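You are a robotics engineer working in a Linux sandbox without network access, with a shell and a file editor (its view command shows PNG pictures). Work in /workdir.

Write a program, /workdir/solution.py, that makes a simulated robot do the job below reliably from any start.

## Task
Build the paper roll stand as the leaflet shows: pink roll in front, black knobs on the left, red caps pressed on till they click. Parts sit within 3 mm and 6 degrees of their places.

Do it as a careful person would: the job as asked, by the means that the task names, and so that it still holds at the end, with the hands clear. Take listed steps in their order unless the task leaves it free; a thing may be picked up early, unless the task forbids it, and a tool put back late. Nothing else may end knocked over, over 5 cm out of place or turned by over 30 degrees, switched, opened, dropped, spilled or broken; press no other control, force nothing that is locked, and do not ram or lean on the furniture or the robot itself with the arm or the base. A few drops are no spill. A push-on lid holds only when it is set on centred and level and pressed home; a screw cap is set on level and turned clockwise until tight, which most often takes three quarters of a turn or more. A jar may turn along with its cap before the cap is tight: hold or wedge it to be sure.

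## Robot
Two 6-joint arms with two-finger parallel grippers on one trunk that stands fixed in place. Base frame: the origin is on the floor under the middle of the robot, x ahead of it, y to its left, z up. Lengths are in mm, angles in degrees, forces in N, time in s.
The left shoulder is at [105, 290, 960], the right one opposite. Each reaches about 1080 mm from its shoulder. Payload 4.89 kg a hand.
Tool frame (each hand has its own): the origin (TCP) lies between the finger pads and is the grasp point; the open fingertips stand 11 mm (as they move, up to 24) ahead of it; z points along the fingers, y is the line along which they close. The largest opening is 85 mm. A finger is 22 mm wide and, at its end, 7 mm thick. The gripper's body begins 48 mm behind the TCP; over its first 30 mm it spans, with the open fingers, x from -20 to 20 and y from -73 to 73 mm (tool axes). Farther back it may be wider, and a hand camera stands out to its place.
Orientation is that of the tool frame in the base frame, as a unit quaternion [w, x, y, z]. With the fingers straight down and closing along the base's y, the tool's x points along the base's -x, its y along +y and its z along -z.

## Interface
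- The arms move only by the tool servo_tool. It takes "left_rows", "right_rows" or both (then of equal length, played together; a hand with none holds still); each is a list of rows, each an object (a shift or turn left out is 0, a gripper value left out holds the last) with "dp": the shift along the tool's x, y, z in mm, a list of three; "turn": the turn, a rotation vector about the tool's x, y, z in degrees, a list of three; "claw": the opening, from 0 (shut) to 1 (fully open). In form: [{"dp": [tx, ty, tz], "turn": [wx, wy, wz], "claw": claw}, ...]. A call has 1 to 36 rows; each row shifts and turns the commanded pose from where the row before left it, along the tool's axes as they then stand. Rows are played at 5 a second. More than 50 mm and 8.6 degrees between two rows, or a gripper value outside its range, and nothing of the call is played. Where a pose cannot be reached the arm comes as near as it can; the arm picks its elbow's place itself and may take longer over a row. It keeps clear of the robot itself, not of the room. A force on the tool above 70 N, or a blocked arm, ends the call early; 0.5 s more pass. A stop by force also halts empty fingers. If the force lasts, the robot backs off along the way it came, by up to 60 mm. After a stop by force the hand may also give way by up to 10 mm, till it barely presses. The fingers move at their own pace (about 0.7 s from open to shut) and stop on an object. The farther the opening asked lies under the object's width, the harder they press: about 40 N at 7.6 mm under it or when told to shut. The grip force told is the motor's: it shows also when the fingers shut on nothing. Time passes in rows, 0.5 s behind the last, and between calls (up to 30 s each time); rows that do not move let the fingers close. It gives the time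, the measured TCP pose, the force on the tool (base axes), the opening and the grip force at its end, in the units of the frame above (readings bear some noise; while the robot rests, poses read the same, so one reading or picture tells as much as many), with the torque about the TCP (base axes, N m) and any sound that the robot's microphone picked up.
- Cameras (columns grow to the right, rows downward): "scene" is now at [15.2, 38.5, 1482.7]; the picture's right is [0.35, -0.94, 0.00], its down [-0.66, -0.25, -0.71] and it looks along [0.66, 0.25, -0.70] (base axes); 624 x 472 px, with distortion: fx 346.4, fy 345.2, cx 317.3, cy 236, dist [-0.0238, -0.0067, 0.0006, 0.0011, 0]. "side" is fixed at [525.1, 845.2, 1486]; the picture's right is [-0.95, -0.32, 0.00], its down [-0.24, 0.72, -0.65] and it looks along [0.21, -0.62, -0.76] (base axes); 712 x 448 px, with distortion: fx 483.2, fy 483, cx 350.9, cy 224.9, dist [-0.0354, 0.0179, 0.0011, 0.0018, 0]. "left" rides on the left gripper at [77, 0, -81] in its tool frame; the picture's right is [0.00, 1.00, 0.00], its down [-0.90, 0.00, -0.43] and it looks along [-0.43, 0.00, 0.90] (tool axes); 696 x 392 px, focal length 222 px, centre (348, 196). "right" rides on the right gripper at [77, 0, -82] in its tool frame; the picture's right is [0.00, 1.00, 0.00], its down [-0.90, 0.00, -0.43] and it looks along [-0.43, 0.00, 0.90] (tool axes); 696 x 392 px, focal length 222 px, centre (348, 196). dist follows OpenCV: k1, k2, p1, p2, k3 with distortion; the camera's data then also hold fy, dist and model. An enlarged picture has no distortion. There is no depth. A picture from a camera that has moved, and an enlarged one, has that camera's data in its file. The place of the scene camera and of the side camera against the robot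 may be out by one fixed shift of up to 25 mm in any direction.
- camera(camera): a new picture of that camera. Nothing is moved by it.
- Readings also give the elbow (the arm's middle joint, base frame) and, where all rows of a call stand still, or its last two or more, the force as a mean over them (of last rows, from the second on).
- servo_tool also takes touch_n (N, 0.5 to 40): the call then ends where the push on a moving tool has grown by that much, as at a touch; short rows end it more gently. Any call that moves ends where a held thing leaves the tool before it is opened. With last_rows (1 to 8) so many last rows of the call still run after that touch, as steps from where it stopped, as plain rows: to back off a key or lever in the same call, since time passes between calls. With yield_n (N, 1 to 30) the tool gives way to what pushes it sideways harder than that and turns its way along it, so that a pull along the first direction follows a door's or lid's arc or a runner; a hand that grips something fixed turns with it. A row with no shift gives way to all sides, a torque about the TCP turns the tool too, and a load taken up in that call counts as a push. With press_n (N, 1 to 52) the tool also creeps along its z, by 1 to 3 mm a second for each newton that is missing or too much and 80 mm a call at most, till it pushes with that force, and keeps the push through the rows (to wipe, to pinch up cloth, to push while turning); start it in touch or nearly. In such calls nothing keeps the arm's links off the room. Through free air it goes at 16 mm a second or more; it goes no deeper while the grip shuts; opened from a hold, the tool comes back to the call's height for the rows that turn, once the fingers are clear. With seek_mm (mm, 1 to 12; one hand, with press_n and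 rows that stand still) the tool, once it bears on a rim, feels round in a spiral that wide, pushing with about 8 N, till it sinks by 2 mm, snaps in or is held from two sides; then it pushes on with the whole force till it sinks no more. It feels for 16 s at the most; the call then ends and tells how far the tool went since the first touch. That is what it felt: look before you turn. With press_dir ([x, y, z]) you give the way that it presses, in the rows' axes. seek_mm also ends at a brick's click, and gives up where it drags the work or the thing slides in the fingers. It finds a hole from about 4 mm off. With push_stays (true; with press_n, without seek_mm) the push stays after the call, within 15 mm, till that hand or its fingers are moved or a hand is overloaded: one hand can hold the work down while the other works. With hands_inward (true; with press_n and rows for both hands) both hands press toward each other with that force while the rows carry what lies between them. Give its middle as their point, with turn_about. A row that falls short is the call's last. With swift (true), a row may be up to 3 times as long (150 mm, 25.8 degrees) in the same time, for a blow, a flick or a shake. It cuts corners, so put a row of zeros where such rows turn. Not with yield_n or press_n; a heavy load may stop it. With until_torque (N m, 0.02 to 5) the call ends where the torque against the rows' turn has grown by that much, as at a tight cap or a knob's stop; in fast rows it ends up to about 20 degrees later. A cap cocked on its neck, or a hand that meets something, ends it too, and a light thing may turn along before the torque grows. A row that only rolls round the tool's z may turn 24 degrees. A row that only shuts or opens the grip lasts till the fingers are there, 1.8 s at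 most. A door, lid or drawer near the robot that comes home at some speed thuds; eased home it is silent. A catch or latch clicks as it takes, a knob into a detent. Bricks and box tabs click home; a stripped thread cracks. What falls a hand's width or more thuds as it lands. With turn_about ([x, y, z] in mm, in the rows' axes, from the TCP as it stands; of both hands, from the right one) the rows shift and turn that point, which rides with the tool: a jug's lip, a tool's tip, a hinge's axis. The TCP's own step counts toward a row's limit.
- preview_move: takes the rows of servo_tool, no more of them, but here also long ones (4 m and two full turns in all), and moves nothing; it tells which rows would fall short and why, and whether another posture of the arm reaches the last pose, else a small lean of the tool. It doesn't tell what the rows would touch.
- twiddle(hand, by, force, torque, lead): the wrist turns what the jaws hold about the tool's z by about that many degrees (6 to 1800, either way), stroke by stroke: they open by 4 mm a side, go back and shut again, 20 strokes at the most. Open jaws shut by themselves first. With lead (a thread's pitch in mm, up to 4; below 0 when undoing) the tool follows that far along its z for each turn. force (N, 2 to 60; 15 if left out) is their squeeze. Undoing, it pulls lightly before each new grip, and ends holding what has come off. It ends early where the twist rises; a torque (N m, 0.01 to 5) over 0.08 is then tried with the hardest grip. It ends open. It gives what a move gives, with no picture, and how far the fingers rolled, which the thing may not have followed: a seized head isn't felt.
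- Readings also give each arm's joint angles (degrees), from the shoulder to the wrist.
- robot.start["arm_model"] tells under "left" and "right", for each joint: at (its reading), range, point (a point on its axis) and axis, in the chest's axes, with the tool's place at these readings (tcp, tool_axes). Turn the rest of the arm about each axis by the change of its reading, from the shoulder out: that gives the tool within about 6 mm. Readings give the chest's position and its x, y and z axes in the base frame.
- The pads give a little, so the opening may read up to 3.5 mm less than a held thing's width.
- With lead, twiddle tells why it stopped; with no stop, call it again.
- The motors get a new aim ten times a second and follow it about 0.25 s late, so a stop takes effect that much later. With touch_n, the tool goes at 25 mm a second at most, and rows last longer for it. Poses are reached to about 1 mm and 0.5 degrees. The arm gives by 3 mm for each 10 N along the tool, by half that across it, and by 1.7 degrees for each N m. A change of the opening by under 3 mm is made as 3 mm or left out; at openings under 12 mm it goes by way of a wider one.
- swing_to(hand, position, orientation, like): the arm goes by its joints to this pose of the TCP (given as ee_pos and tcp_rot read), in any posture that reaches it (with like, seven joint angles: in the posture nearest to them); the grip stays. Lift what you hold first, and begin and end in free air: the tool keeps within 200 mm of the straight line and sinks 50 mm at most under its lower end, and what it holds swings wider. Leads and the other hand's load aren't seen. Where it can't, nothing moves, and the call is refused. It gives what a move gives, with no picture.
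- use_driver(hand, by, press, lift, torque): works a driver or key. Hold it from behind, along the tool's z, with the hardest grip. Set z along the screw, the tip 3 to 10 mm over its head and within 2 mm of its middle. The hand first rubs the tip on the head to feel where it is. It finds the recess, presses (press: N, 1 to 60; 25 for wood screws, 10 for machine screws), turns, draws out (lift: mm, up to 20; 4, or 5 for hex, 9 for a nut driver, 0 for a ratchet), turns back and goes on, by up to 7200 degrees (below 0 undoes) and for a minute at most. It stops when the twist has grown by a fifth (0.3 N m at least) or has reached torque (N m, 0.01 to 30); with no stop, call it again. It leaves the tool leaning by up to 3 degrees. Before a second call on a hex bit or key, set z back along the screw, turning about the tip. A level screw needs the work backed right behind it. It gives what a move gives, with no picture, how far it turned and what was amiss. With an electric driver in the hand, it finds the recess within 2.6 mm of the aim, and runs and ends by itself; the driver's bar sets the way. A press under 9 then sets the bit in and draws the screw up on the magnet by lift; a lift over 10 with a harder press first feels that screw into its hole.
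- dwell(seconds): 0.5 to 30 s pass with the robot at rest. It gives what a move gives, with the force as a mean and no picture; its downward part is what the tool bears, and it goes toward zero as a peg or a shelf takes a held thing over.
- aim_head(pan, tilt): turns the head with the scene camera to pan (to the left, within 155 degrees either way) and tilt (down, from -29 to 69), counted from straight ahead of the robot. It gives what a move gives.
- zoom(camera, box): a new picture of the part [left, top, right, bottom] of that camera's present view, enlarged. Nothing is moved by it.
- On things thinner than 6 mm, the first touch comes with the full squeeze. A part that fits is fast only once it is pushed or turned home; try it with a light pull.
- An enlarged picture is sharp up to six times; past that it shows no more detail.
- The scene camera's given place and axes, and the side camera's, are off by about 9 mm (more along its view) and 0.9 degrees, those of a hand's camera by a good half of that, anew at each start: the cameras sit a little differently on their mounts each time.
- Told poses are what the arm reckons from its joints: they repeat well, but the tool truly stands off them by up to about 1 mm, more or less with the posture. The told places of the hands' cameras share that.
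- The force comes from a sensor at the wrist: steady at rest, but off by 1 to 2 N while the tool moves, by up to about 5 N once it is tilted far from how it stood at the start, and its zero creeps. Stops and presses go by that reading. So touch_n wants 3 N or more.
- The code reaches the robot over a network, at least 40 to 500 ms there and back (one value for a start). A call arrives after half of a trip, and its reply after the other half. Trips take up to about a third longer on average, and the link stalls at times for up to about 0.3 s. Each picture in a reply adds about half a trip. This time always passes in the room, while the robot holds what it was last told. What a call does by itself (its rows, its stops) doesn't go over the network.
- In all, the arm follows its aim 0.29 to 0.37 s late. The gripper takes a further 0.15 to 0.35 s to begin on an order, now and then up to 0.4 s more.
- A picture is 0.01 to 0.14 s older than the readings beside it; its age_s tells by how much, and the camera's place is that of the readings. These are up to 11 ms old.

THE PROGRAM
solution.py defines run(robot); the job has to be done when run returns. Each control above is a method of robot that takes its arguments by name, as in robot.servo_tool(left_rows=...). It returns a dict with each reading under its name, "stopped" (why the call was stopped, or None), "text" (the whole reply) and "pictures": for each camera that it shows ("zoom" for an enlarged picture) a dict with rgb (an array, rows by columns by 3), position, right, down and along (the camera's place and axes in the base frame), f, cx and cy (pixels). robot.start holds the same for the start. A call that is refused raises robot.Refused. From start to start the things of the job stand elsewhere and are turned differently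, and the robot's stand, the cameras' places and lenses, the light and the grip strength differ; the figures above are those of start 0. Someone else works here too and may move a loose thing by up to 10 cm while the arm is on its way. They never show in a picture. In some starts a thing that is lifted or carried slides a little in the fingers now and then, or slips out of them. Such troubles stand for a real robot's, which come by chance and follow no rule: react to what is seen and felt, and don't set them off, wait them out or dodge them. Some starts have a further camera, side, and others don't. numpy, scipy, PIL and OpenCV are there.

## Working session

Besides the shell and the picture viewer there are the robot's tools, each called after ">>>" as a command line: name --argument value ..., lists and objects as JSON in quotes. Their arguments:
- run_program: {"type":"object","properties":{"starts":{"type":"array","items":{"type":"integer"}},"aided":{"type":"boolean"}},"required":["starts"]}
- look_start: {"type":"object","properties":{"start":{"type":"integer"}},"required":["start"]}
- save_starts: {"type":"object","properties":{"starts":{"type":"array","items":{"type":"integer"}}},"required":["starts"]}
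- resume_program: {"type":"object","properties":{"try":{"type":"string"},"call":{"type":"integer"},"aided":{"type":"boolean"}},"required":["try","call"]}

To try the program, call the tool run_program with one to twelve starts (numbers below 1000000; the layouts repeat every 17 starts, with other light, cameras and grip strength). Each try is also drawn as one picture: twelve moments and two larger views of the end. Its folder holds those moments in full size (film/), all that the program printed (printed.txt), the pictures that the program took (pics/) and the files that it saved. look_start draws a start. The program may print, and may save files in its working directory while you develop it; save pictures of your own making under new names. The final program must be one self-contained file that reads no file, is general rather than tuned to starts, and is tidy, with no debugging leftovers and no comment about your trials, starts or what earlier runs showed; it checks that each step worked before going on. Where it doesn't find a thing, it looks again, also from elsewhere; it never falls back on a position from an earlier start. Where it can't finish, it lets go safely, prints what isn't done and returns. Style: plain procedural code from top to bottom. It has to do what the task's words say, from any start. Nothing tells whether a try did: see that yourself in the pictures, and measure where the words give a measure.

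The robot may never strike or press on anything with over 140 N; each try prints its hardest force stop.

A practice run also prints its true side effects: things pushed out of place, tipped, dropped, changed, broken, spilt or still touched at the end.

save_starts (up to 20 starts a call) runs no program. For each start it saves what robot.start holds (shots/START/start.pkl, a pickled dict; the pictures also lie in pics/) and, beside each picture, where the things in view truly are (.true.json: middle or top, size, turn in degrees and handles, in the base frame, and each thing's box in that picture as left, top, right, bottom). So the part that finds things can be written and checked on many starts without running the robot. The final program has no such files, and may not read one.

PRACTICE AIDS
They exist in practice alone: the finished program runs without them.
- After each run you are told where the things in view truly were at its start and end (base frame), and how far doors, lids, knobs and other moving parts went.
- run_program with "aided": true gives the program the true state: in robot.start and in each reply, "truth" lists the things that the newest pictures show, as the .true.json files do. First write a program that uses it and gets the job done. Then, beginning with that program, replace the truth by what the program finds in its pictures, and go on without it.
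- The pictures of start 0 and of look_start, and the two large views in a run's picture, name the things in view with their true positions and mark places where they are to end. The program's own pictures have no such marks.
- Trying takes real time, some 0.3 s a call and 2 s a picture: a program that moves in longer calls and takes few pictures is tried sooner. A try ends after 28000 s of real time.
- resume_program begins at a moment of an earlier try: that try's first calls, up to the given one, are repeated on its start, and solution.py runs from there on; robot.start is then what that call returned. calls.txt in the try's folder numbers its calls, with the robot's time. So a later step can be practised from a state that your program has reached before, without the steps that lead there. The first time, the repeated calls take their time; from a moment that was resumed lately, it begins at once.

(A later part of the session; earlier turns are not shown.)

>>> run_program --starts '[100,101,102,103,104,105,106,107,108,109,110,111]'

```text
start 100: the program ran to its end; ended at 655 s after 337 calls; force stops 0; side effects: none; picture: runs/026_start100/film.png
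truly, at the start (base frame, mm): roll stand base middle [821.0, 201.0, 752.0], turned -93.0 degrees; slotted side middle [750.0, 47.0, 787.0], turned -94.0 degrees; notched bar middle [648.0, 220.0, 751.0], turned -91.0 degrees; slotted side middle [755.0, -14.0, 787.0], turned -90.0 degrees; notched bar middle [692.0, 220.0, 751.0], turned -90.0 degrees; pink bag paper roll middle [827.0, 478.0, 775.0], turned -91.0 degrees; spindle middle [665.0, 462.0, 762.0], turned -4.0 degrees; brown bag paper roll middle [825.0, 403.0, 775.0], turned -91.0 degrees; spindle middle [713.0, 459.0, 762.0], turned 177.0 degrees; spindle cap middle [740.0, -82.0, 751.0], turned -16.0 degrees; spindle cap middle [910.0, -44.0, 751.0], turned -157.0 degrees; spindle rest middle [689.0, 461.0, 751.0], turned -4.0 degrees; blue sleeve middle [667.0, -245.0, 774.0], turned -90.0 degrees; pink sleeve middle [755.0, -245.0, 774.0], turned -90.0 degrees; roll cradle middle [826.0, 441.0, 750.0], turned -91.0 degrees; plain tube middle [667.0, -330.0, 787.0], turned -90.0 degrees
truly, at the end (base frame, mm): roll stand base middle [821.0, 201.0, 752.0], turned -93.0 degrees; slotted side middle [826.0, 284.0, 797.0], turned -93.0 degrees; notched bar middle [751.0, 205.0, 786.0], turned -93.0 degrees; slotted side middle [817.0, 118.0, 797.0], turned -93.0 degrees; notched bar middle [893.0, 197.0, 786.0], turned -93.0 degrees; pink bag paper roll middle [787.0, 202.0, 824.0], turned 177.0 degrees; spindle middle [788.0, 207.0, 826.0], turned 177.0 degrees; brown bag paper roll middle [855.0, 197.0, 824.0], turned 177.0 degrees; spindle middle [856.0, 203.0, 826.0], turned 177.0 degrees; spindle cap middle [781.0, 97.0, 826.0], turned -3.0 degrees; spindle cap middle [850.0, 93.0, 826.0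], turned 177.0 degrees; paper roll stand leaflet middle [1105.0, 172.0, 873.0], turned -104.0 degrees; plain tube middle [667.0, -330.0, 787.0], turned -90.0 degrees; roll cradle middle [826.0, 440.0, 750.0], turned -91.0 degrees; pink sleeve middle [755.0, -245.0, 774.0], turned -90.0 degrees; spindle rest middle [690.0, 461.0, 751.0], turned -4.0 degrees
build_in: bar 1 slipped out of the fingers
The stand is built.

start 101: the program ran to its end; ended at 236 s after 97 calls; force stops 0; side effects: none; picture: runs/026_start101/film.png
truly, at the start (base frame, mm): roll stand base middle [748.0, -498.0, 752.0], turned -133.0 degrees; slotted side middle [612.0, -614.0, 787.0], turned -128.0 degrees; notched bar middle [624.0, -335.0, 751.0], turned -137.0 degrees; slotted side middle [525.0, -622.0, 787.0], turned -134.0 degrees; notched bar middle [603.0, -457.0, 751.0], turned -133.0 degrees; pink bag paper roll middle [1011.0, -367.0, 775.0], turned -148.0 degrees; spindle middle [871.0, -195.0, 762.0], turned -29.0 degrees; brown bag paper roll middle [947.0, -407.0, 775.0], turned -148.0 degrees; spindle middle [913.0, -218.0, 762.0], turned 152.0 degrees; spindle cap middle [462.0, -725.0, 751.0], turned -101.0 degrees; spindle cap middle [547.0, -754.0, 751.0], turned -139.0 degrees; pink sleeve middle [361.0, -778.0, 774.0], turned -135.0 degrees; blue sleeve middle [298.0, -716.0, 774.0], turned -135.0 degrees; green sleeve middle [423.0, -840.0, 774.0], turned -135.0 degrees; plain tube middle [301.0, -838.0, 787.0], turned -135.0 degrees; plain tube middle [238.0, -776.0, 787.0], turned -135.0 degrees
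truly, at the end (base frame, mm): roll stand base middle [748.0, -498.0, 752.0], turned -133.0 degrees; slotted side middle [805.0, -437.0, 797.0], turned -133.0 degrees; notched bar middle [624.0, -335.0, 751.0], turned -137.0 degrees; slotted side middle [692.0, -559.0, 797.0], turned -133.0 degrees; notched bar middle [678.0, -479.0, 792.0], turned -147.0 degrees; pink bag paper roll middle [1011.0, -367.0, 775.0], turned -148.0 degrees; spindle middle [871.0, -195.0, 762.0], turned -29.0 degrees; brown bag paper roll middle [947.0, -407.0, 775.0], turned -148.0 degrees; spindle middle [913.0, -218.0, 762.0], turned 152.0 degrees; spindle cap middle [462.0, -725.0, 751.0], turned -101.0 degrees; paper roll stand leaflet middle [812.0, -748.0, 873.0], turned -137.0 degrees; roll cradle middle [979.0, -387.0, 750.0], turned -148.0 degrees; spindle rest middle [892.0, -207.0, 751.0], turned -29.0 degrees
build_in: bar 2 slipped out of the fingers
build_in: bar 2 is not where it was
build_in: neither hand can take bar 2 where it is to go
build_in: neither hand can take bar 2 where it is to go
build_in: neither hand can take bar 2 where it is to go
build_in: neither hand can take bar 2 where it is to go
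Not finished: neither hand can take bar 2 where it is to go.  Parts not built in: bar 1, bar 2, pink roll, brown roll, spindle 1, spindle 2, cap 1, cap 2

start 102: the program ran to its end; ended at 790 s after 361 calls; force stops 0; side effects: none; picture: runs/026_start102/film.png
truly, at the start (base frame, mm): roll stand base middle [820.0, 215.0, 752.0], turned -91.0 degrees; slotted side middle [798.0, 38.0, 787.0], turned -98.0 degrees; notched bar middle [661.0, 184.0, 751.0], turned -91.0 degrees; slotted side middle [732.0, -10.0, 787.0], turned -90.0 degrees; notched bar middle [692.0, 220.0, 751.0], turned -90.0 degrees; pink bag paper roll middle [880.0, 499.0, 775.0], turned -114.0 degrees; spindle middle [652.0, 503.0, 762.0], turned 9.0 degrees; brown bag paper roll middle [849.0, 431.0, 775.0], turned -114.0 degrees; spindle middle [699.0, 511.0, 762.0], turned -170.0 degrees; spindle cap middle [680.0, -65.0, 751.0], turned -75.0 degrees; spindle cap middle [860.0, -48.0, 751.0], turned 64.0 degrees; blue sleeve middle [667.0, -245.0, 774.0], turned -90.0 degrees; pink sleeve middle [755.0, -245.0, 774.0], turned -90.0 degrees; plain tube middle [667.0, -330.0, 787.0], turned -90.0 degrees; green sleeve middle [843.0, -245.0, 774.0], turned -90.0 degrees; plain tube middle [755.0, -330.0, 787.0], turned -90.0 degrees
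truly, at the end (base frame, mm): roll stand base middle [820.0, 215.0, 752.0], turned -91.0 degrees; slotted side middle [822.0, 298.0, 797.0], turned -91.0 degrees; notched bar middle [750.0, 217.0, 786.0], turned -91.0 degrees; slotted side middle [819.0, 132.0, 797.0], turned -91.0 degrees; notched bar middle [891.0, 214.0, 786.0], turned -91.0 degrees; pink bag paper roll middle [786.0, 216.0, 824.0], turned 179.0 degrees; spindle middle [786.0, 219.0, 826.0], turned -1.0 degrees; brown bag paper roll middle [855.0, 215.0, 824.0], turned 179.0 degrees; spindle middle [855.0, 219.0, 826.0], turned 179.0 degrees; spindle cap middle [785.0, 109.0, 826.0], turned 179.0 degrees; spindle cap middle [853.0, 109.0, 826.0], turned -1.0 degrees; plain tube middle [667.0, -330.0, 787.0], turned -90.0 degrees; spindle rest middle [674.0, 507.0, 751.0], turned 10.0 degrees; blue sleeve middle [667.0, -245.0, 774.0], turned -90.0 degrees; tube carrier middle [697.0, -520.0, 754.0], turned -90.0 degrees; roll cradle middle [865.0, 465.0, 750.0], turned -114.0 degrees
The stand is built.

start 103: the program ran to its end; ended at 711 s after 321 calls; force stops 0; side effects: none; picture: runs/026_start103/film.png
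truly, at the start (base frame, mm): roll stand base middle [821.0, 225.0, 752.0], turned -91.0 degrees; slotted side middle [716.0, 40.0, 787.0], turned -98.0 degrees; notched bar middle [650.0, 198.0, 751.0], turned -87.0 degrees; slotted side middle [732.0, -10.0, 787.0], turned -90.0 degrees; notched bar middle [692.0, 220.0, 751.0], turned -90.0 degrees; pink bag paper roll middle [859.0, 483.0, 775.0], turned -105.0 degrees; spindle middle [660.0, 500.0, 762.0], turned 4.0 degrees; brown bag paper roll middle [839.0, 410.0, 775.0], turned -105.0 degrees; spindle middle [708.0, 504.0, 762.0], turned -175.0 degrees; spindle cap middle [734.0, -107.0, 751.0], turned 2.0 degrees; spindle cap middle [857.0, 55.0, 751.0], turned 162.0 degrees; spindle rest middle [684.0, 502.0, 751.0], turned 4.0 degrees; blue sleeve middle [667.0, -245.0, 774.0], turned -90.0 degrees; roll cradle middle [849.0, 447.0, 750.0], turned -105.0 degrees; pink sleeve middle [755.0, -245.0, 774.0], turned -90.0 degrees
truly, at the end (base frame, mm): roll stand base middle [821.0, 225.0, 752.0], turned -91.0 degrees; slotted side middle [822.0, 308.0, 797.0], turned -91.0 degrees; notched bar middle [750.0, 226.0, 786.0], turned -91.0 degrees; slotted side middle [820.0, 142.0, 797.0], turned -91.0 degrees; notched bar middle [893.0, 224.0, 786.0], turned -91.0 degrees; pink bag paper roll middle [787.0, 224.0, 824.0], turned 179.0 degrees; spindle middle [787.0, 230.0, 826.0], turned -1.0 degrees; brown bag paper roll middle [855.0, 224.0, 824.0], turned 179.0 degrees; spindle middle [855.0, 229.0, 826.0], turned 179.0 degrees; spindle cap middle [786.0, 120.0, 826.0], turned -1.0 degrees; spindle cap middle [854.0, 119.0, 826.0], turned -1.0 degrees; roll cradle middle [849.0, 446.0, 750.0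], turned -105.0 degrees; plain tube middle [667.0, -330.0, 787.0], turned -90.0 degrees; paper roll stand leaflet middle [1135.0, 146.0, 873.0], turned -102.0 degrees; blue sleeve middle [667.0, -245.0, 774.0], turned -90.0 degrees; pink sleeve middle [755.0, -245.0, 774.0], turned -90.0 degrees
The stand is built.

start 104: the program ran to its end; ended at 935 s after 398 calls; force stops 0; side effects: none; picture: runs/026_start104/film.png
truly, at the start (base frame, mm): roll stand base middle [911.0, 187.0, 752.0], turned 0.0 degrees; slotted side middle [832.0, 25.0, 787.0], turned -90.0 degrees; notched bar middle [681.0, 123.0, 751.0], turned -92.0 degrees; slotted side middle [782.0, -10.0, 787.0], turned -90.0 degrees; notched bar middle [735.0, 189.0, 751.0], turned -97.0 degrees; pink bag paper roll middle [902.0, 508.0, 775.0], turned -97.0 degrees; spindle middle [735.0, 453.0, 762.0], turned -1.0 degrees; brown bag paper roll middle [893.0, 434.0, 775.0], turned -97.0 degrees; spindle middle [783.0, 452.0, 762.0], turned 180.0 degrees; spindle cap middle [712.0, -85.0, 751.0], turned 149.0 degrees; spindle cap middle [872.0, -76.0, 751.0], turned 67.0 degrees; tube carrier middle [747.0, -520.0, 754.0], turned -90.0 degrees; spindle rest middle [759.0, 452.0, 751.0], turned -1.0 degrees; ballast weight middle [805.0, -705.0, 765.0], turned -90.0 degrees; plain tube middle [717.0, -330.0, 787.0], turned -90.0 degrees; plain tube middle [805.0, -330.0, 787.0], turned -90.0 degrees
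truly, at the end (base frame, mm): roll stand base middle [837.0, 178.0, 752.0], turned -79.0 degrees; slotted side middle [821.0, 259.0, 797.0], turned 101.0 degrees; notched bar middle [767.0, 164.0, 786.0], turned -79.0 degrees; slotted side middle [852.0, 96.0, 797.0], turned 101.0 degrees; notched bar middle [906.0, 190.0, 786.0], turned -79.0 degrees; pink bag paper roll middle [804.0, 170.0, 824.0], turned -169.0 degrees; spindle middle [803.0, 176.0, 826.0], turned -169.0 degrees; brown bag paper roll middle [870.0, 183.0, 824.0], turned -170.0 degrees; spindle middle [870.0, 188.0, 826.0], turned -170.0 degrees; spindle cap middle [890.0, 80.0, 826.0], turned 10.0 degrees; spindle cap middle [824.0, 67.0, 826.0], turned 11.0 degrees; paper roll stand leaflet middle [1177.0, 161.0, 873.0], turned -98.0 degrees; green sleeve middle [893.0, -245.0, 774.0], turned -90.0 degrees; pink sleeve middle [805.0, -245.0, 774.0], turned -90.0 degrees; blue sleeve middle [717.0, -245.0, 774.0], turned -90.0 degrees; plain tube middle [717.0, -330.0, 787.0], turned -90.0 degrees
The stand is built.

start 105: the program ran to its end; ended at 810 s after 357 calls; force stops 0; side effects: none; picture: runs/026_start105/film.png
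truly, at the start (base frame, mm): roll stand base middle [876.0, 223.0, 752.0], turned -85.0 degrees; slotted side middle [716.0, 59.0, 787.0], turned -89.0 degrees; notched bar middle [650.0, 230.0, 751.0], turned -96.0 degrees; slotted side middle [809.0, -5.0, 787.0], turned -77.0 degrees; notched bar middle [720.0, 244.0, 751.0], turned -92.0 degrees; pink bag paper roll middle [829.0, 511.0, 775.0], turned -79.0 degrees; spindle middle [653.0, 483.0, 762.0], turned -4.0 degrees; brown bag paper roll middle [844.0, 438.0, 775.0], turned -79.0 degrees; spindle middle [701.0, 480.0, 762.0], turned 177.0 degrees; spindle cap middle [699.0, -124.0, 751.0], turned -84.0 degrees; spindle cap middle [838.0, -107.0, 751.0], turned -124.0 degrees; spindle rest middle [677.0, 482.0, 751.0], turned -3.0 degrees; blue sleeve middle [667.0, -245.0, 774.0], turned -90.0 degrees; pink sleeve middle [755.0, -245.0, 774.0], turned -90.0 degrees; roll cradle middle [836.0, 474.0, 750.0], turned -79.0 degrees; plain tube middle [667.0, -330.0, 787.0], turned -90.0 degrees
truly, at the end (base frame, mm): roll stand base middle [876.0, 223.0, 752.0], turned -85.0 degrees; slotted side middle [869.0, 306.0, 797.0], turned -85.0 degrees; notched bar middle [806.0, 217.0, 786.0], turned 95.0 degrees; slotted side middle [884.0, 141.0, 797.0], turned -85.0 degrees; notched bar middle [947.0, 230.0, 786.0], turned -85.0 degrees; pink bag paper roll middle [843.0, 220.0, 824.0], turned -175.0 degrees; spindle middle [842.0, 224.0, 826.0], turned -175.0 degrees; brown bag paper roll middle [910.0, 226.0, 824.0], turned -175.0 degrees; spindle middle [910.0, 230.0, 826.0], turned -175.0 degrees; spindle cap middle [919.0, 121.0, 826.0], turned -175.0 degrees; spindle cap middle [852.0, 114.0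, 826.0], turned -175.0 degrees; paper roll stand leaflet middle [1124.0, 180.0, 873.0], turned -86.0 degrees; plain tube middle [667.0, -330.0, 787.0], turned -90.0 degrees; roll cradle middle [836.0, 474.0, 750.0], turned -79.0 degrees; blue sleeve middle [667.0, -245.0, 774.0], turned -90.0 degrees; green sleeve middle [843.0, -245.0, 774.0], turned -90.0 degrees
The stand is built.

start 106: the program ran to its end; ended at 693 s after 316 calls; force stops 0; side effects: none; picture: runs/026_start106/film.png
truly, at the start (base frame, mm): roll stand base middle [908.0, 227.0, 752.0], turned -85.0 degrees; slotted side middle [881.0, 68.0, 787.0], turned -96.0 degrees; notched bar middle [702.0, 143.0, 751.0], turned -96.0 degrees; slotted side middle [859.0, -8.0, 787.0], turned -84.0 degrees; notched bar middle [761.0, 180.0, 751.0], turned -96.0 degrees; pink bag paper roll middle [955.0, 487.0, 775.0], turned -86.0 degrees; spindle middle [713.0, 489.0, 762.0], turned 8.0 degrees; brown bag paper roll middle [960.0, 412.0, 775.0], turned -86.0 degrees; spindle middle [760.0, 496.0, 762.0], turned -171.0 degrees; spindle cap middle [692.0, -76.0, 751.0], turned -90.0 degrees; spindle cap middle [866.0, -107.0, 751.0], turned -57.0 degrees; spindle rest middle [737.0, 492.0, 751.0], turned 8.0 degrees; blue sleeve middle [717.0, -245.0, 774.0], turned -90.0 degrees; pink sleeve middle [805.0, -245.0, 774.0], turned -90.0 degrees; plain tube middle [717.0, -330.0, 787.0], turned -90.0 degrees
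truly, at the end (base frame, mm): roll stand base middle [908.0, 227.0, 752.0], turned -85.0 degrees; slotted side middle [900.0, 310.0, 797.0], turned -85.0 degrees; notched bar middle [838.0, 221.0, 786.0], turned -84.0 degrees; slotted side middle [916.0, 145.0, 797.0], turned -85.0 degrees; notched bar middle [979.0, 235.0, 786.0], turned 96.0 degrees; pink bag paper roll middle [875.0, 223.0, 824.0], turned -174.0 degrees; spindle middle [874.0, 229.0, 826.0], turned -174.0 degrees; brown bag paper roll middle [943.0, 231.0, 824.0], turned -174.0 degrees; spindle middle [942.0, 235.0, 826.0], turned -174.0 degrees; spindle cap middle [885.0, 120.0, 826.0], turned -174.0 degrees; spindle cap middle [953.0, 126.0, 826.0], turned -174.0 degrees; paper roll stand leaflet middle [1182.0, 151.0, 873.0], turned -95.0 degrees; roll cradle middle [957.0, 450.0, 750.0], turned -86.0 degrees; plain tube middle [717.0, -330.0, 787.0], turned -90.0 degrees; green sleeve middle [893.0, -245.0, 774.0], turned -90.0 degrees; pink sleeve middle [805.0, -245.0, 774.0], turned -90.0 degrees
The stand is built.

start 107: the program ran to its end; ended at 701 s after 299 calls; force stops 0; side effects: none; picture: runs/026_start107/film.png
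truly, at the start (base frame, mm): roll stand base middle [843.0, 213.0, 752.0], turned -83.0 degrees; slotted side middle [709.0, 38.0, 787.0], turned -91.0 degrees; notched bar middle [625.0, 230.0, 751.0], turned -88.0 degrees; slotted side middle [749.0, -24.0, 787.0], turned -89.0 degrees; notched bar middle [692.0, 248.0, 751.0], turned -91.0 degrees; pink bag paper roll middle [851.0, 496.0, 775.0], turned -101.0 degrees; spindle middle [662.0, 492.0, 762.0], turned 7.0 degrees; brown bag paper roll middle [837.0, 423.0, 775.0], turned -101.0 degrees; spindle middle [710.0, 499.0, 762.0], turned -172.0 degrees; spindle cap middle [690.0, -74.0, 751.0], turned 104.0 degrees; spindle cap middle [874.0, -49.0, 751.0], turned 24.0 degrees; spindle rest middle [686.0, 496.0, 751.0], turned 8.0 degrees; blue sleeve middle [667.0, -245.0, 774.0], turned -90.0 degrees; pink sleeve middle [755.0, -245.0, 774.0], turned -90.0 degrees; plain tube middle [667.0, -330.0, 787.0], turned -90.0 degrees
truly, at the end (base frame, mm): roll stand base middle [843.0, 213.0, 752.0], turned -83.0 degrees; slotted side middle [833.0, 295.0, 797.0], turned -83.0 degrees; notched bar middle [773.0, 203.0, 786.0], turned -83.0 degrees; slotted side middle [855.0, 130.0, 797.0], turned -83.0 degrees; notched bar middle [915.0, 221.0, 786.0], turned -83.0 degrees; pink bag paper roll middle [811.0, 205.0, 824.0], turned -173.0 degrees; spindle middle [811.0, 210.0, 826.0], turned -173.0 degrees; brown bag paper roll middle [878.0, 215.0, 824.0], turned -173.0 degrees; spindle middle [877.0, 220.0, 826.0], turned -173.0 degrees; spindle cap middle [690.0, -74.0, 751.0], turned 104.0 degrees; spindle cap middle [891.0, 111.0, 826.0], turned 7.0 degrees; paper roll stand leaflet middle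 [1097.0, 228.0, 873.0], turned -95.0 degrees; roll cradle middle [844.0, 459.0, 750.0], turned -101.0 degrees; spindle rest middle [686.0, 495.0, 751.0], turned 8.0 degrees; plain tube middle [667.0, -330.0, 787.0], turned -90.0 degrees; blue sleeve middle [667.0, -245.0, 774.0], turned -90.0 degrees
press_cap: neither hand can take cap 1 where it is to go
press_cap: neither hand can take cap 1 where it is to go
press_cap: neither hand can take cap 1 where it is to go
press_cap: neither hand can take cap 1 where it is to go
press_cap: neither hand can take cap 1 where it is to go
press_cap: neither hand can take cap 1 where it is to go
Not finished: neither hand can take cap 1 where it is to go.  Parts not built in: cap 1

start 108: the program ran to its end; ended at 709 s after 339 calls; force stops 0; side effects: none; picture: runs/026_start108/film.png
truly, at the start (base frame, mm): roll stand base middle [871.0, 229.0, 752.0], turned -88.0 degrees; slotted side middle [777.0, 61.0, 787.0], turned -90.0 degrees; notched bar middle [643.0, 166.0, 751.0], turned -97.0 degrees; slotted side middle [800.0, 21.0, 787.0], turned -89.0 degrees; notched bar middle [710.0, 194.0, 751.0], turned -82.0 degrees; pink bag paper roll middle [885.0, 520.0, 775.0], turned -106.0 degrees; spindle middle [671.0, 481.0, 762.0], turned 3.0 degrees; brown bag paper roll middle [865.0, 448.0, 775.0], turned -106.0 degrees; spindle middle [719.0, 484.0, 762.0], turned -176.0 degrees; spindle cap middle [717.0, -120.0, 751.0], turned -125.0 degrees; spindle cap middle [822.0, -79.0, 751.0], turned -166.0 degrees; spindle rest middle [695.0, 483.0, 751.0], turned 4.0 degrees; blue sleeve middle [667.0, -245.0, 774.0], turned -90.0 degrees; pink sleeve middle [755.0, -245.0, 774.0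], turned -90.0 degrees; roll cradle middle [875.0, 484.0, 750.0], turned -106.0 degrees; plain tube middle [667.0, -330.0, 787.0], turned -90.0 degrees
truly, at the end (base frame, mm): roll stand base middle [871.0, 229.0, 752.0], turned -88.0 degrees; slotted side middle [868.0, 312.0, 797.0], turned -88.0 degrees; notched bar middle [800.0, 226.0, 786.0], turned -88.0 degrees; slotted side middle [874.0, 146.0, 797.0], turned -88.0 degrees; notched bar middle [942.0, 232.0, 786.0], turned -88.0 degrees; pink bag paper roll middle [838.0, 226.0, 824.0], turned -178.0 degrees; spindle middle [838.0, 232.0, 826.0], turned 2.0 degrees; brown bag paper roll middle [905.0, 230.0, 824.0], turned -178.0 degrees; spindle middle [905.0, 234.0, 826.0], turned -178.0 degrees; spindle cap middle [910.0, 124.0, 826.0], turned -178.0 degrees; spindle cap middle [842.0, 122.0, 826.0], turned -178.0 degrees; paper roll stand leaflet middle [1115.0, 312.0, 873.0], turned -92.0 degrees; plain tube middle [667.0, -330.0, 787.0], turned -90.0 degrees; roll cradle middle [875.0, 485.0, 750.0], turned -106.0 degrees; blue sleeve middle [667.0, -245.0, 774.0], turned -90.0 degrees; spindle rest middle [695.0, 483.0, 751.0], turned 4.0 degrees
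The stand is built.

start 109: the program ran to its end; ended at 774 s after 365 calls; force stops 0; side effects: none; picture: runs/026_start109/film.png
truly, at the start (base frame, mm): roll stand base middle [876.0, 218.0, 752.0], turned -98.0 degrees; slotted side middle [764.0, 53.0, 787.0], turned -95.0 degrees; notched bar middle [654.0, 244.0, 751.0], turned -94.0 degrees; slotted side middle [747.0, -26.0, 787.0], turned -88.0 degrees; notched bar middle [699.0, 224.0, 751.0], turned -94.0 degrees; pink bag paper roll middle [937.0, 498.0, 775.0], turned -104.0 degrees; spindle middle [687.0, 492.0, 762.0], turned 13.0 degrees; brown bag paper roll middle [919.0, 426.0, 775.0], turned -104.0 degrees; spindle middle [734.0, 503.0, 762.0], turned -166.0 degrees; spindle cap middle [690.0, -102.0, 751.0], turned -75.0 degrees; spindle cap middle [891.0, 16.0, 751.0], turned -102.0 degrees; blue sleeve middle [667.0, -245.0, 774.0], turned -90.0 degrees; pink sleeve middle [755.0, -245.0, 774.0], turned -90.0 degrees; spindle rest middle [711.0, 498.0, 751.0], turned 13.0 degrees; plain tube middle [667.0, -330.0, 787.0], turned -90.0 degrees; plain tube middle [755.0, -330.0, 787.0], turned -90.0 degrees
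truly, at the end (base frame, mm): roll stand base middle [854.0, 220.0, 752.0], turned -102.0 degrees; slotted side middle [871.0, 302.0, 797.0], turned -102.0 degrees; notched bar middle [785.0, 235.0, 786.0], turned 78.0 degrees; slotted side middle [838.0, 139.0, 797.0], turned -102.0 degrees; notched bar middle [924.0, 206.0, 786.0], turned 78.0 degrees; pink bag paper roll middle [821.0, 226.0, 824.0], turned 169.0 degrees; spindle middle [822.0, 231.0, 826.0], turned 169.0 degrees; brown bag paper roll middle [887.0, 212.0, 824.0], turned -12.0 degrees; spindle middle [888.0, 218.0, 826.0], turned -12.0 degrees; spindle cap middle [800.0, 123.0, 826.0], turned 169.0 degrees; spindle cap middle [866.0, 110.0, 826.0], turned 168.0 degrees; roll cradle middle [928.0, 462.0, 750.0], turned -104.0 degrees; spindle rest middle [711.0, 498.0, 751.0], turned 13.0 degrees; plain tube middle [667.0, -330.0, 787.0], turned -90.0 degrees; blue sleeve middle [667.0, -245.0, 774.0], turned -90.0 degrees; paper roll stand leaflet middle [1119.0, 97.0, 873.0], turned -92.0 degrees
hang_roll: brown roll slipped out of the fingers
The stand is built.

start 110: the program ran to its end; ended at 703 s after 354 calls; force stops 0; side effects: none; picture: runs/026_start110/film.png
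truly, at the start (base frame, mm): roll stand base middle [824.0, 207.0, 752.0], turned -85.0 degrees; slotted side middle [744.0, 38.0, 787.0], turned -96.0 degrees; notched bar middle [636.0, 196.0, 751.0], turned -92.0 degrees; slotted side middle [722.0, -12.0, 787.0], turned -89.0 degrees; notched bar middle [679.0, 231.0, 751.0], turned -87.0 degrees; pink bag paper roll middle [866.0, 483.0, 775.0], turned -120.0 degrees; spindle middle [644.0, 473.0, 762.0], turned -5.0 degrees; brown bag paper roll middle [828.0, 418.0, 775.0], turned -120.0 degrees; spindle middle [692.0, 469.0, 762.0], turned 176.0 degrees; spindle cap middle [677.0, -106.0, 751.0], turned 84.0 degrees; spindle cap middle [885.0, -19.0, 751.0], turned -10.0 degrees; blue sleeve middle [667.0, -245.0, 774.0], turned -90.0 degrees; spindle rest middle [668.0, 471.0, 751.0], turned -4.0 degrees; pink sleeve middle [755.0, -245.0, 774.0], turned -90.0 degrees; plain tube middle [667.0, -330.0, 787.0], turned -90.0 degrees; green sleeve middle [843.0, -245.0, 774.0], turned -90.0 degrees
truly, at the end (base frame, mm): roll stand base middle [824.0, 207.0, 752.0], turned -85.0 degrees; slotted side middle [817.0, 289.0, 797.0], turned -84.0 degrees; notched bar middle [754.0, 200.0, 786.0], turned -84.0 degrees; slotted side middle [833.0, 124.0, 797.0], turned -84.0 degrees; notched bar middle [896.0, 213.0, 786.0], turned -84.0 degrees; pink bag paper roll middle [791.0, 203.0, 824.0], turned -174.0 degrees; spindle middle [791.0, 207.0, 826.0], turned 6.0 degrees; brown bag paper roll middle [859.0, 210.0, 824.0], turned -174.0 degrees; spindle middle [859.0, 214.0, 826.0], turned -174.0 degrees; spindle cap middle [802.0, 97.0, 826.0], turned 6.0 degrees; spindle cap middle [869.0, 105.0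, 826.0], turned 6.0 degrees; plain tube middle [667.0, -330.0, 787.0], turned -90.0 degrees; paper roll stand leaflet middle [1071.0, 356.0, 873.0], turned -91.0 degrees; roll cradle middle [847.0, 451.0, 750.0], turned -120.0 degrees; pink sleeve middle [755.0, -245.0, 774.0], turned -90.0 degrees; green sleeve middle [843.0, -245.0, 774.0], turned -90.0 degrees
The stand is built.

start 111: the program ran to its end; ended at 810 s after 365 calls; force stops 0; side effects: none; picture: runs/026_start111/film.png
truly, at the start (base frame, mm): roll stand base middle [699.0, -476.0, 752.0], turned -134.0 degrees; slotted side middle [555.0, -552.0, 787.0], turned -138.0 degrees; notched bar middle [648.0, -252.0, 751.0], turned -127.0 degrees; slotted side middle [548.0, -645.0, 787.0], turned -152.0 degrees; notched bar middle [626.0, -353.0, 751.0], turned -141.0 degrees; pink bag paper roll middle [935.0, -337.0, 775.0], turned -123.0 degrees; spindle middle [848.0, -153.0, 762.0], turned -38.0 degrees; brown bag paper roll middle [894.0, -400.0, 775.0], turned -123.0 degrees; spindle middle [886.0, -183.0, 762.0], turned 143.0 degrees; spindle cap middle [367.0, -630.0, 751.0], turned 12.0 degrees; spindle cap middle [483.0, -713.0, 751.0], turned -29.0 degrees; blue sleeve middle [263.0, -680.0, 774.0], turned -135.0 degrees; pink sleeve middle [325.0, -742.0, 774.0], turned -135.0 degrees; plain tube middle [203.0, -740.0, 787.0], turned -135.0 degrees; green sleeve middle [387.0, -805.0, 774.0], turned -135.0 degrees; plain tube middle [265.0, -803.0, 787.0], turned -135.0 degrees
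truly, at the end (base frame, mm): roll stand base middle [628.0, -425.0, 752.0], turned -134.0 degrees; slotted side middle [685.0, -366.0, 797.0], turned -134.0 degrees; notched bar middle [576.0, -376.0, 786.0], turned -134.0 degrees; slotted side middle [570.0, -485.0, 797.0], turned -134.0 degrees; notched bar middle [679.0, -474.0, 786.0], turned -134.0 degrees; pink bag paper roll middle [875.0, -366.0, 776.0], turned -43.0 degrees; spindle middle [847.0, -153.0, 762.0], turned -38.0 degrees; brown bag paper roll middle [892.0, -464.0, 774.0], turned -89.0 degrees; spindle middle [885.0, -182.0, 762.0], turned 142.0 degrees; spindle cap middle [367.0, -630.0, 751.0], turned 12.0 degrees; spindle cap middle [483.0, -713.0, 751.0], turned -29.0 degrees; spindle rest middle [866.0, -168.0, 751.0], turned -38.0 degrees; roll cradle middle [890.0, -426.0, 750.0], turned -89.0 degrees
hang_roll: the pink roll is not where it was
hang_roll: the pink roll is not where it was
hang_roll: the pink roll is not where it was
hang_roll: the pink roll is not where it was
hang_roll: the pink roll is not where it was
hang_roll: the pink roll is not where it was
Not finished: the pink roll is not where it was.  Parts not built in: pink roll, brown roll, spindle 1, spindle 2, cap 1, cap 2
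```

```bash
cd /workdir; grep "search cap\|track cap" runs/026_start107/log.txt | cut -c1-130 | head -5; grep "grip cap" runs/026_start107/log.txt | cut -c1-120 | head -9; echo; grep -n "search pink\|search brown\|track pink\|track brown\|TROUBLE\|SAVED" runs/026_start111/log.txt | cut -c1-150 | head -24
```

```text
[15|9] search cap 1 [1393.03   52.92  739.52] up [1. 0. 0.] [0.93 0.75 0.55 0.26 0.23 0.18 0.   0.  ]
[15|9] search cap 2 [874.29 -50.44 739.52] up [1. 0. 0.] [0.75 0.55 0.26 0.23 0.18 0.   0.  ]
[44|13] track cap 1 [ 0.   -0.37  1.5 ] [0. 0. 0.] 0.93 view 3
[44|13] track cap 2 [0.   0.47 0.12] [-0.  0. -0.] 0.71 view 3
[601|250] track cap 2 [ 0.    0.68 -1.67] [-0.  0. -0.] 0.84 view 61
[583|245] grip cap 1 0 none
[583|245] grip cap 2 253 1.79 [28.84  0.    6.91] z [ 0.49 -0.41 -0.77] room 5.84 5.84
[596|248] grip cap 2 253 1.79 [28.84  0.    6.91] z [ 0.49 -0.41 -0.77] room 5.84 5.84
[661|280] grip cap 1 0 none
[661|280] grip cap 1 0 none
[661|280] grip cap 1 0 none
[679|287] grip cap 1 0 none
[679|287] grip cap 1 0 none
[679|287] grip cap 1 0 none

8:[15|9] search pink roll [ 935.13 -337.42  773.7 ] up [0. 0. 1.] [0.71 0.71 0.28 0.26 0.26 0.24 0.24 0.22 0.21 0.2 ]
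11:[15|9] search brown roll [ 770.68 -783.4   771.47] up [0. 0. 1.] [0.76 0.73 0.73 0.56 0.45 0.42 0.34 0.26]
19:[15|9] track pink roll [-0. -0. -0.] [ 0.  0. -0.] 0.71 view 3
22:[15|9] track brown roll [ 0.03 -0.09 -0.09] [0.   0.   0.13] 0.76 view 3
110:[165|86] SAVED frame
118:[214|98] SAVED moved
124:[243|103] track pink roll [ 0.9  -0.17  0.  ] [0.   0.   0.06] 0.79 view 25
130:[264|115] track pink roll [-1.13  0.74  0.  ] [-0.    0.    1.75] 0.47 view 27
138:[291|127] track pink roll [  0.     7.96 -11.56] [ 0. -0. -0.] 0.34 view 29
139:[291|127] TROUBLE the pink roll is not where it was
143:[327|146] search pink roll [ 874.31 -366.36  774.81] up [-0.16 -0.02  0.99] [0.82 0.81 0.81 0.81 0.81 0.81 0.81 0.81 0.81 0.81]
149:[347|149] track pink roll [0.15 0.07 0.02] [ 0. -0. -0.] 0.87 view 35
155:[365|161] track pink roll [ 0.67 -0.75  0.  ] [-0.   0.   2.1] 0.48 view 37
163:[392|173] track pink roll [  0.     7.32 -11.62] [-0. -0. -0.] 0.31 view 39
164:[392|173] TROUBLE the pink roll is not where it was
168:[428|192] search pink roll [ 873.78 -367.02  775.39] up [-0.16 -0.02  0.99] [0.78 0.78 0.78 0.78 0.77 0.77 0.77 0.77 0.77 0.77]
174:[446|195] track pink roll [0.29 0.39 0.05] [ 0.01  0.   -0.03] 0.87 view 45
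180:[464|207] track pink roll [ 1.77 -1.17  0.  ] [0.   0.   1.68] 0.49 view 47
188:[490|219] track pink roll [  0.     5.69 -10.94] [-0.  0.  0.] 0.3 view 49
189:[490|219] TROUBLE the pink roll is not where it was
193:[525|237] search pink roll [ 874.98 -366.21  774.94] up [ 0.16 -0.    0.99] [0.8  0.8  0.8  0.8  0.8  0.8  0.8  0.79 0.79 0.79]
199:[544|240] track pink roll [ 0.07 -0.05 -0.01] [0.   0.   0.03] 0.88 view 55
205:[561|252] track pink roll [-1.73  1.17  0.  ] [ 0.   -0.    2.05] 0.47 view 57
213:[588|264] track pink roll [  0.     5.48 -11.11] [ 0.  0. -0.] 0.31 view 59
```

```bash
cd /workdir; wc -l src/*; cat src/d_search.py
```

```text
   219 src/a_shapes.py
   195 src/b_motion.py
   288 src/c_vision.py
   176 src/d_search.py
   257 src/e_looking.py
   420 src/f_handling.py
   179 src/g_stand.py
   320 src/h_rolls.py
    38 src/y_dev.py
   138 src/z_main.py
  2230 total
# ---------------------------------------------------------------- finding the parts

COLOURS = {  # hue from, hue to, least saturation, with the table taken as grey
    'base': (8, 40, 0.22), 'side': (22, 46, 0.25), 'brown': (22, 46, 0.3), 'bar': (195, 240, 0.3),
    'pink': (318, 358, 0.3), 'cap': (-9, 14, 0.38)}
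CORE = {  # points well inside a part, where a picture must show its colour; the first is its middle
    'base': [(x, y, 24) for x in (0, -55, 55) for y in (0, -80, 80)],
    'side': [(0, 0, 47), (0, 0, 85)] + [(0, y * s, z) for y, z in ((72, 15), (40, 12), (45, 58)) for s in BOTH],
    'bar': [(x, 0, 13) for x in (0, -98, 98, -60, 60, -30, 30)],
    'pink': [(0, 0, 0)] + [(x, y, 0) for x in (-45, 45, 0) for y in (-17, 17)],
    'spindle': [(-10, 0, 0), (-10, 6, 0), (-10, -6, 0), (-14, 0, 0)],
    'cap': [(11, 0, 0), (16, 0, 0), (6, 0, 0), (11, 6, 0), (11, -6, 0), (11, 0, 6), (11, 0, -6)]}
CORE['brown'] = CORE['pink']
LIES = {  # the ways a part can rest on the table, each with the turn after which it looks the same
    'base': [(np.eye(4), 180)],
    'side': [(np.eye(4), 180), (shift(0, 0, 10) @ turn(Y, 90), 360)],
    'bar': [(np.eye(4), 180), (shift(0, 0, 6) @ turn(X, 90), 360), (shift(0, 0, 22) @ turn(X, 180), 180)],
    'pink': [(shift(0, 0, 33), 180), (shift(0, 0, 26), 180)],
    'spindle': [(shift(0, 0, 22), 360), (shift(0, 0, 13) @ turn(Y, 1.4), 360)],
    'cap': [(turn(Y, -90), 1), (shift(0, 0, 13), 360), (shift(0, 0, 22) @ turn(Y, 90), 1)]}
LIES['brown'] = LIES['pink']
GOOD_FIT = {'base': 0.5, 'side': 0.45, 'bar': 0.35, 'pink': 0.45, 'brown': 0.45, 'spindle': 0.45, 'cap': 0.5}


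def table_white(views):
    """The colour of the bare table in a camera's pictures: the middle one of their dull pixels."""
    colours = np.vstack([v['image'][:int(0.7 * v['size'][1]):4, ::4].reshape(-1, 3) for v in views]) + 1
    white = np.median(colours, 0)
    for _ in range(2):
        balanced = colours / white
        dull = (balanced.min(1) > 0.82 * balanced.max(1)) & (balanced.min(1) > 0.6)
        white = np.median(colours[dull], 0) if dull.any() else white
    return white


def gripper_mask(view):
    if 'gripper' not in view:
        view['gripper'] = np.zeros(view['size'][::-1], np.uint8)
        for solid in gripper_solids(view['opening']) if view['hand'] else []:
            pixels, depth = project(view, apply(view['tool'], skin([solid], 10)))
            if (depth > 8).sum() > 2:
                hull = cv2.convexHull(np.rint(pixels[depth > 8]).astype(np.int32))
                cv2.fillConvexPoly(view['gripper'], hull, 1)
    return view['gripper'] > 0


def colour_map(view, kind):
    """1 where the picture has the part's colour, -1 where it shows bare table, else 0."""
    if ('colour', kind) not in view:
        white = view['white'] if 'white' in view else W[view['hand']]['white']
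        hue, strength, value = cv2.split(cv2.cvtColor(view['image'] / white.astype(np.float32), cv2.COLOR_RGB2HSV))
        if kind == 'spindle':
            own = (value < 0.62) & (strength < 0.3)
        else:
            low, high, least = COLOURS[kind]
            own = ((hue - low) % 360 < high - low) & (strength > least) & (value > 0.25)
        bare = (strength < (0.25 if kind == 'spindle' else 0.16)) & (value > 0.7)
        view['colour', kind] = (own.astype(np.int8) - bare) * ~gripper_mask(view)
    return view['colour', kind]


def colour_at(view, kind, points):
    pixels = project(view, points)[0]
    return sample(view, colour_map(view, kind), pixels) * in_picture(view, pixels)


def colour_agrees(kind, T, views, least=0.5):
    """Whether the views show a part's colour at T and no bare table; the gloss on a knob looks like table."""
    marks = np.array([colour_at(view, kind, apply(T, CORE[kind])) for view in views])
    return (marks > 0).any(0).mean() >= least and (marks < 0).mean() <= (0.5 if kind == 'spindle' else 0.13)


def is_taken(points):
    taken = np.zeros(len(points), bool)
    for part in W['parts'].values():
        if part['kind'] in EDGES:
            taken |= distance(SOLIDS[part['kind']], apply(inv(part['T']), points)) < 2
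    return taken


def shows_twin(kind, T, views):
    """Whether a known part of the same kind lies in the line of sight and so accounts for the colour seen at T."""
    points, hits, count = apply(T, CORE[kind]), 0, 0
    for view in views:
        shown = points[colour_at(view, kind, points) > 0]
        count += len(shown)
        for back in [inv(part['T']) for part in W['parts'].values() if part['kind'] == kind]:
            eye = apply(back, view['T'][:3, 3])
            hits += blocked(SOLIDS[kind], eye, 2 * apply(back, shown) - eye, 2).sum()
    return hits > 0.6 * count


def propped(kind):
    """The ways a fallen part can rest on other things, roughly."""
    lies = []
    for rest, period in LIES[kind]:
        middle = apply(rest, CORE[kind][0])
        lies += [(shift(0, 0, height) @ rest, period) for height in (24, 42, 60)]
        lies += [(shift(middle + 12 * Z) @ turn(axis, s * 13) @ shift(-middle) @ rest, 360)
                 for axis in ((X, Y) if kind == 'side' else (Y,)) for s in BOTH if kind != 'cap']
    return lies


def guesses(kind, views, middle, radius, lie, step, most):
    """Likely poses of a part that rests in the given way, best first."""
    rest, period = lie
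    rest = shift(-apply(rest, CORE[kind][0]) * [1, 1, 0]) @ rest
    grid = np.arange(-radius, radius + 1, step)
    spots = np.stack(np.meshgrid(middle[0] + grid, middle[1] + grid, [W['table']]), -1).reshape(-1, 3)
    middles = spots + apply(rest, CORE[kind][0])
    marks = np.array([colour_at(view, kind, middles) for view in views])
    likely = np.flatnonzero((marks > 0).any(0) & (marks >= 0).all(0))
    spots = spots[likely[~is_taken(middles[likely])]]
    found = []
    for yaw in np.arange(0, period, 1.5 if kind == 'spindle' else 3):
        T = turn(Z, yaw) @ rest
        alive, misses = spots, np.zeros(len(spots))
        for point in apply(T, CORE[kind][1:]):
            marks = np.array([colour_at(view, kind, alive + point) for view in views])
            misses = misses + ~(marks > 0).any(0) + 2 * (marks < 0).any(0)
            alive, misses = alive[misses < 3], misses[misses < 3]
        for x in (15, 60, 100, 140, 185) if kind == 'spindle' else ():
            alive = alive[np.any([colour_at(view, kind, alive + apply(T, [x, 0, 0])) < 0 for view in views], 0)]
        cells = np.floor(alive[:, :2] / 140) @ [1, 100]
        for cell in np.unique(cells):
            group = alive[cells == cell]
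            centre = group.mean(0)
            score, count = np.zeros(len(group)), 0
            for view in views:
                points, directions = own_edges(kind, shift(centre) @ T, view)
                pixels = project(view, points)[0]
                keep = np.flatnonzero(in_picture(view, pixels) & ~sample(view, gripper_mask(view), pixels))
                keep = keep[::1 + len(points) // 110]
                if len(keep):
                    score += edge_scores(view, points[keep], directions[keep], group - centre, 1.4)
                    count += len(keep)
            found += [(score[k] / (count + 50), shift(group[k]) @ T) for k in np.argsort(-score)[:3]]
    chosen = []
    for _, T in sorted(found, key=lambda item: -item[0])[:400]:
        if len(chosen) < most and all(norm(apply(T, CORE[kind]) - apply(C, CORE[kind]), axis=1).max() > 9 for C in chosen):
            chosen.append(T)
    if kind == 'spindle':  # the gloss and the shadow along the shaft mislead about its heading
        chosen += [T @ turn(Z, a) for T in chosen[:3] for a in np.arange(-4.5, 5)]
    return chosen


def search(kind, names, views, middle, radius, fallen=False, step=3.0):
    """Looks for the named parts of one kind; those that it finds are entered, and their names given."""
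    def possible(T):
        return not is_taken(apply(T, CORE[kind])).any() and apply(T, SKIN[kind])[:, 2].min() > W['table'] - 4

    for name in names:
        W['parts'].pop(name, None)
    level = ON_LEVEL if kind in ('pink', 'brown') else ON_TABLE
    ways = [(lie, level, 0) for lie in LIES[kind][:3 if fallen else 1]]
    ways += [(lie, ANY_WAY, 0.1) for lie in propped(kind) if fallen]
    trials = [(T, freedom, handicap) for lie, freedom, handicap in ways
              for T in guesses(kind, views, middle, radius, lie, step, 4 if handicap else 10)]
    done = []
    for name in names:
        fits = []
        for T, freedom, handicap in trials:
            if possible(T):
                for reaches in ((9, 7, 5, 5), (5, 3.5, 2.5, 1.5, 1, 1))[not handicap:]:
                    T, agree = fit(kind, T, views, freedom, (), shift(apply(T, CORE[kind][0])), reaches)
                if possible(T) and colour_agrees(kind, T, views) and not (handicap and shows_twin(kind, T, views)):
                    fits.append((T, agree - handicap))
        T, agree = max(fits, key=lambda result: result[1], default=(None, 0))
        log('search', name, *([] if T is None else [T[:3, 3], 'up', T[2, :3]]), np.sort([f[1] for f in fits])[::-1][:10])  # DEV
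        if agree < GOOD_FIT[kind]:
            break
        W['parts'][name] = {'kind': kind, 'T': T}
        done.append(name)
    return done
```

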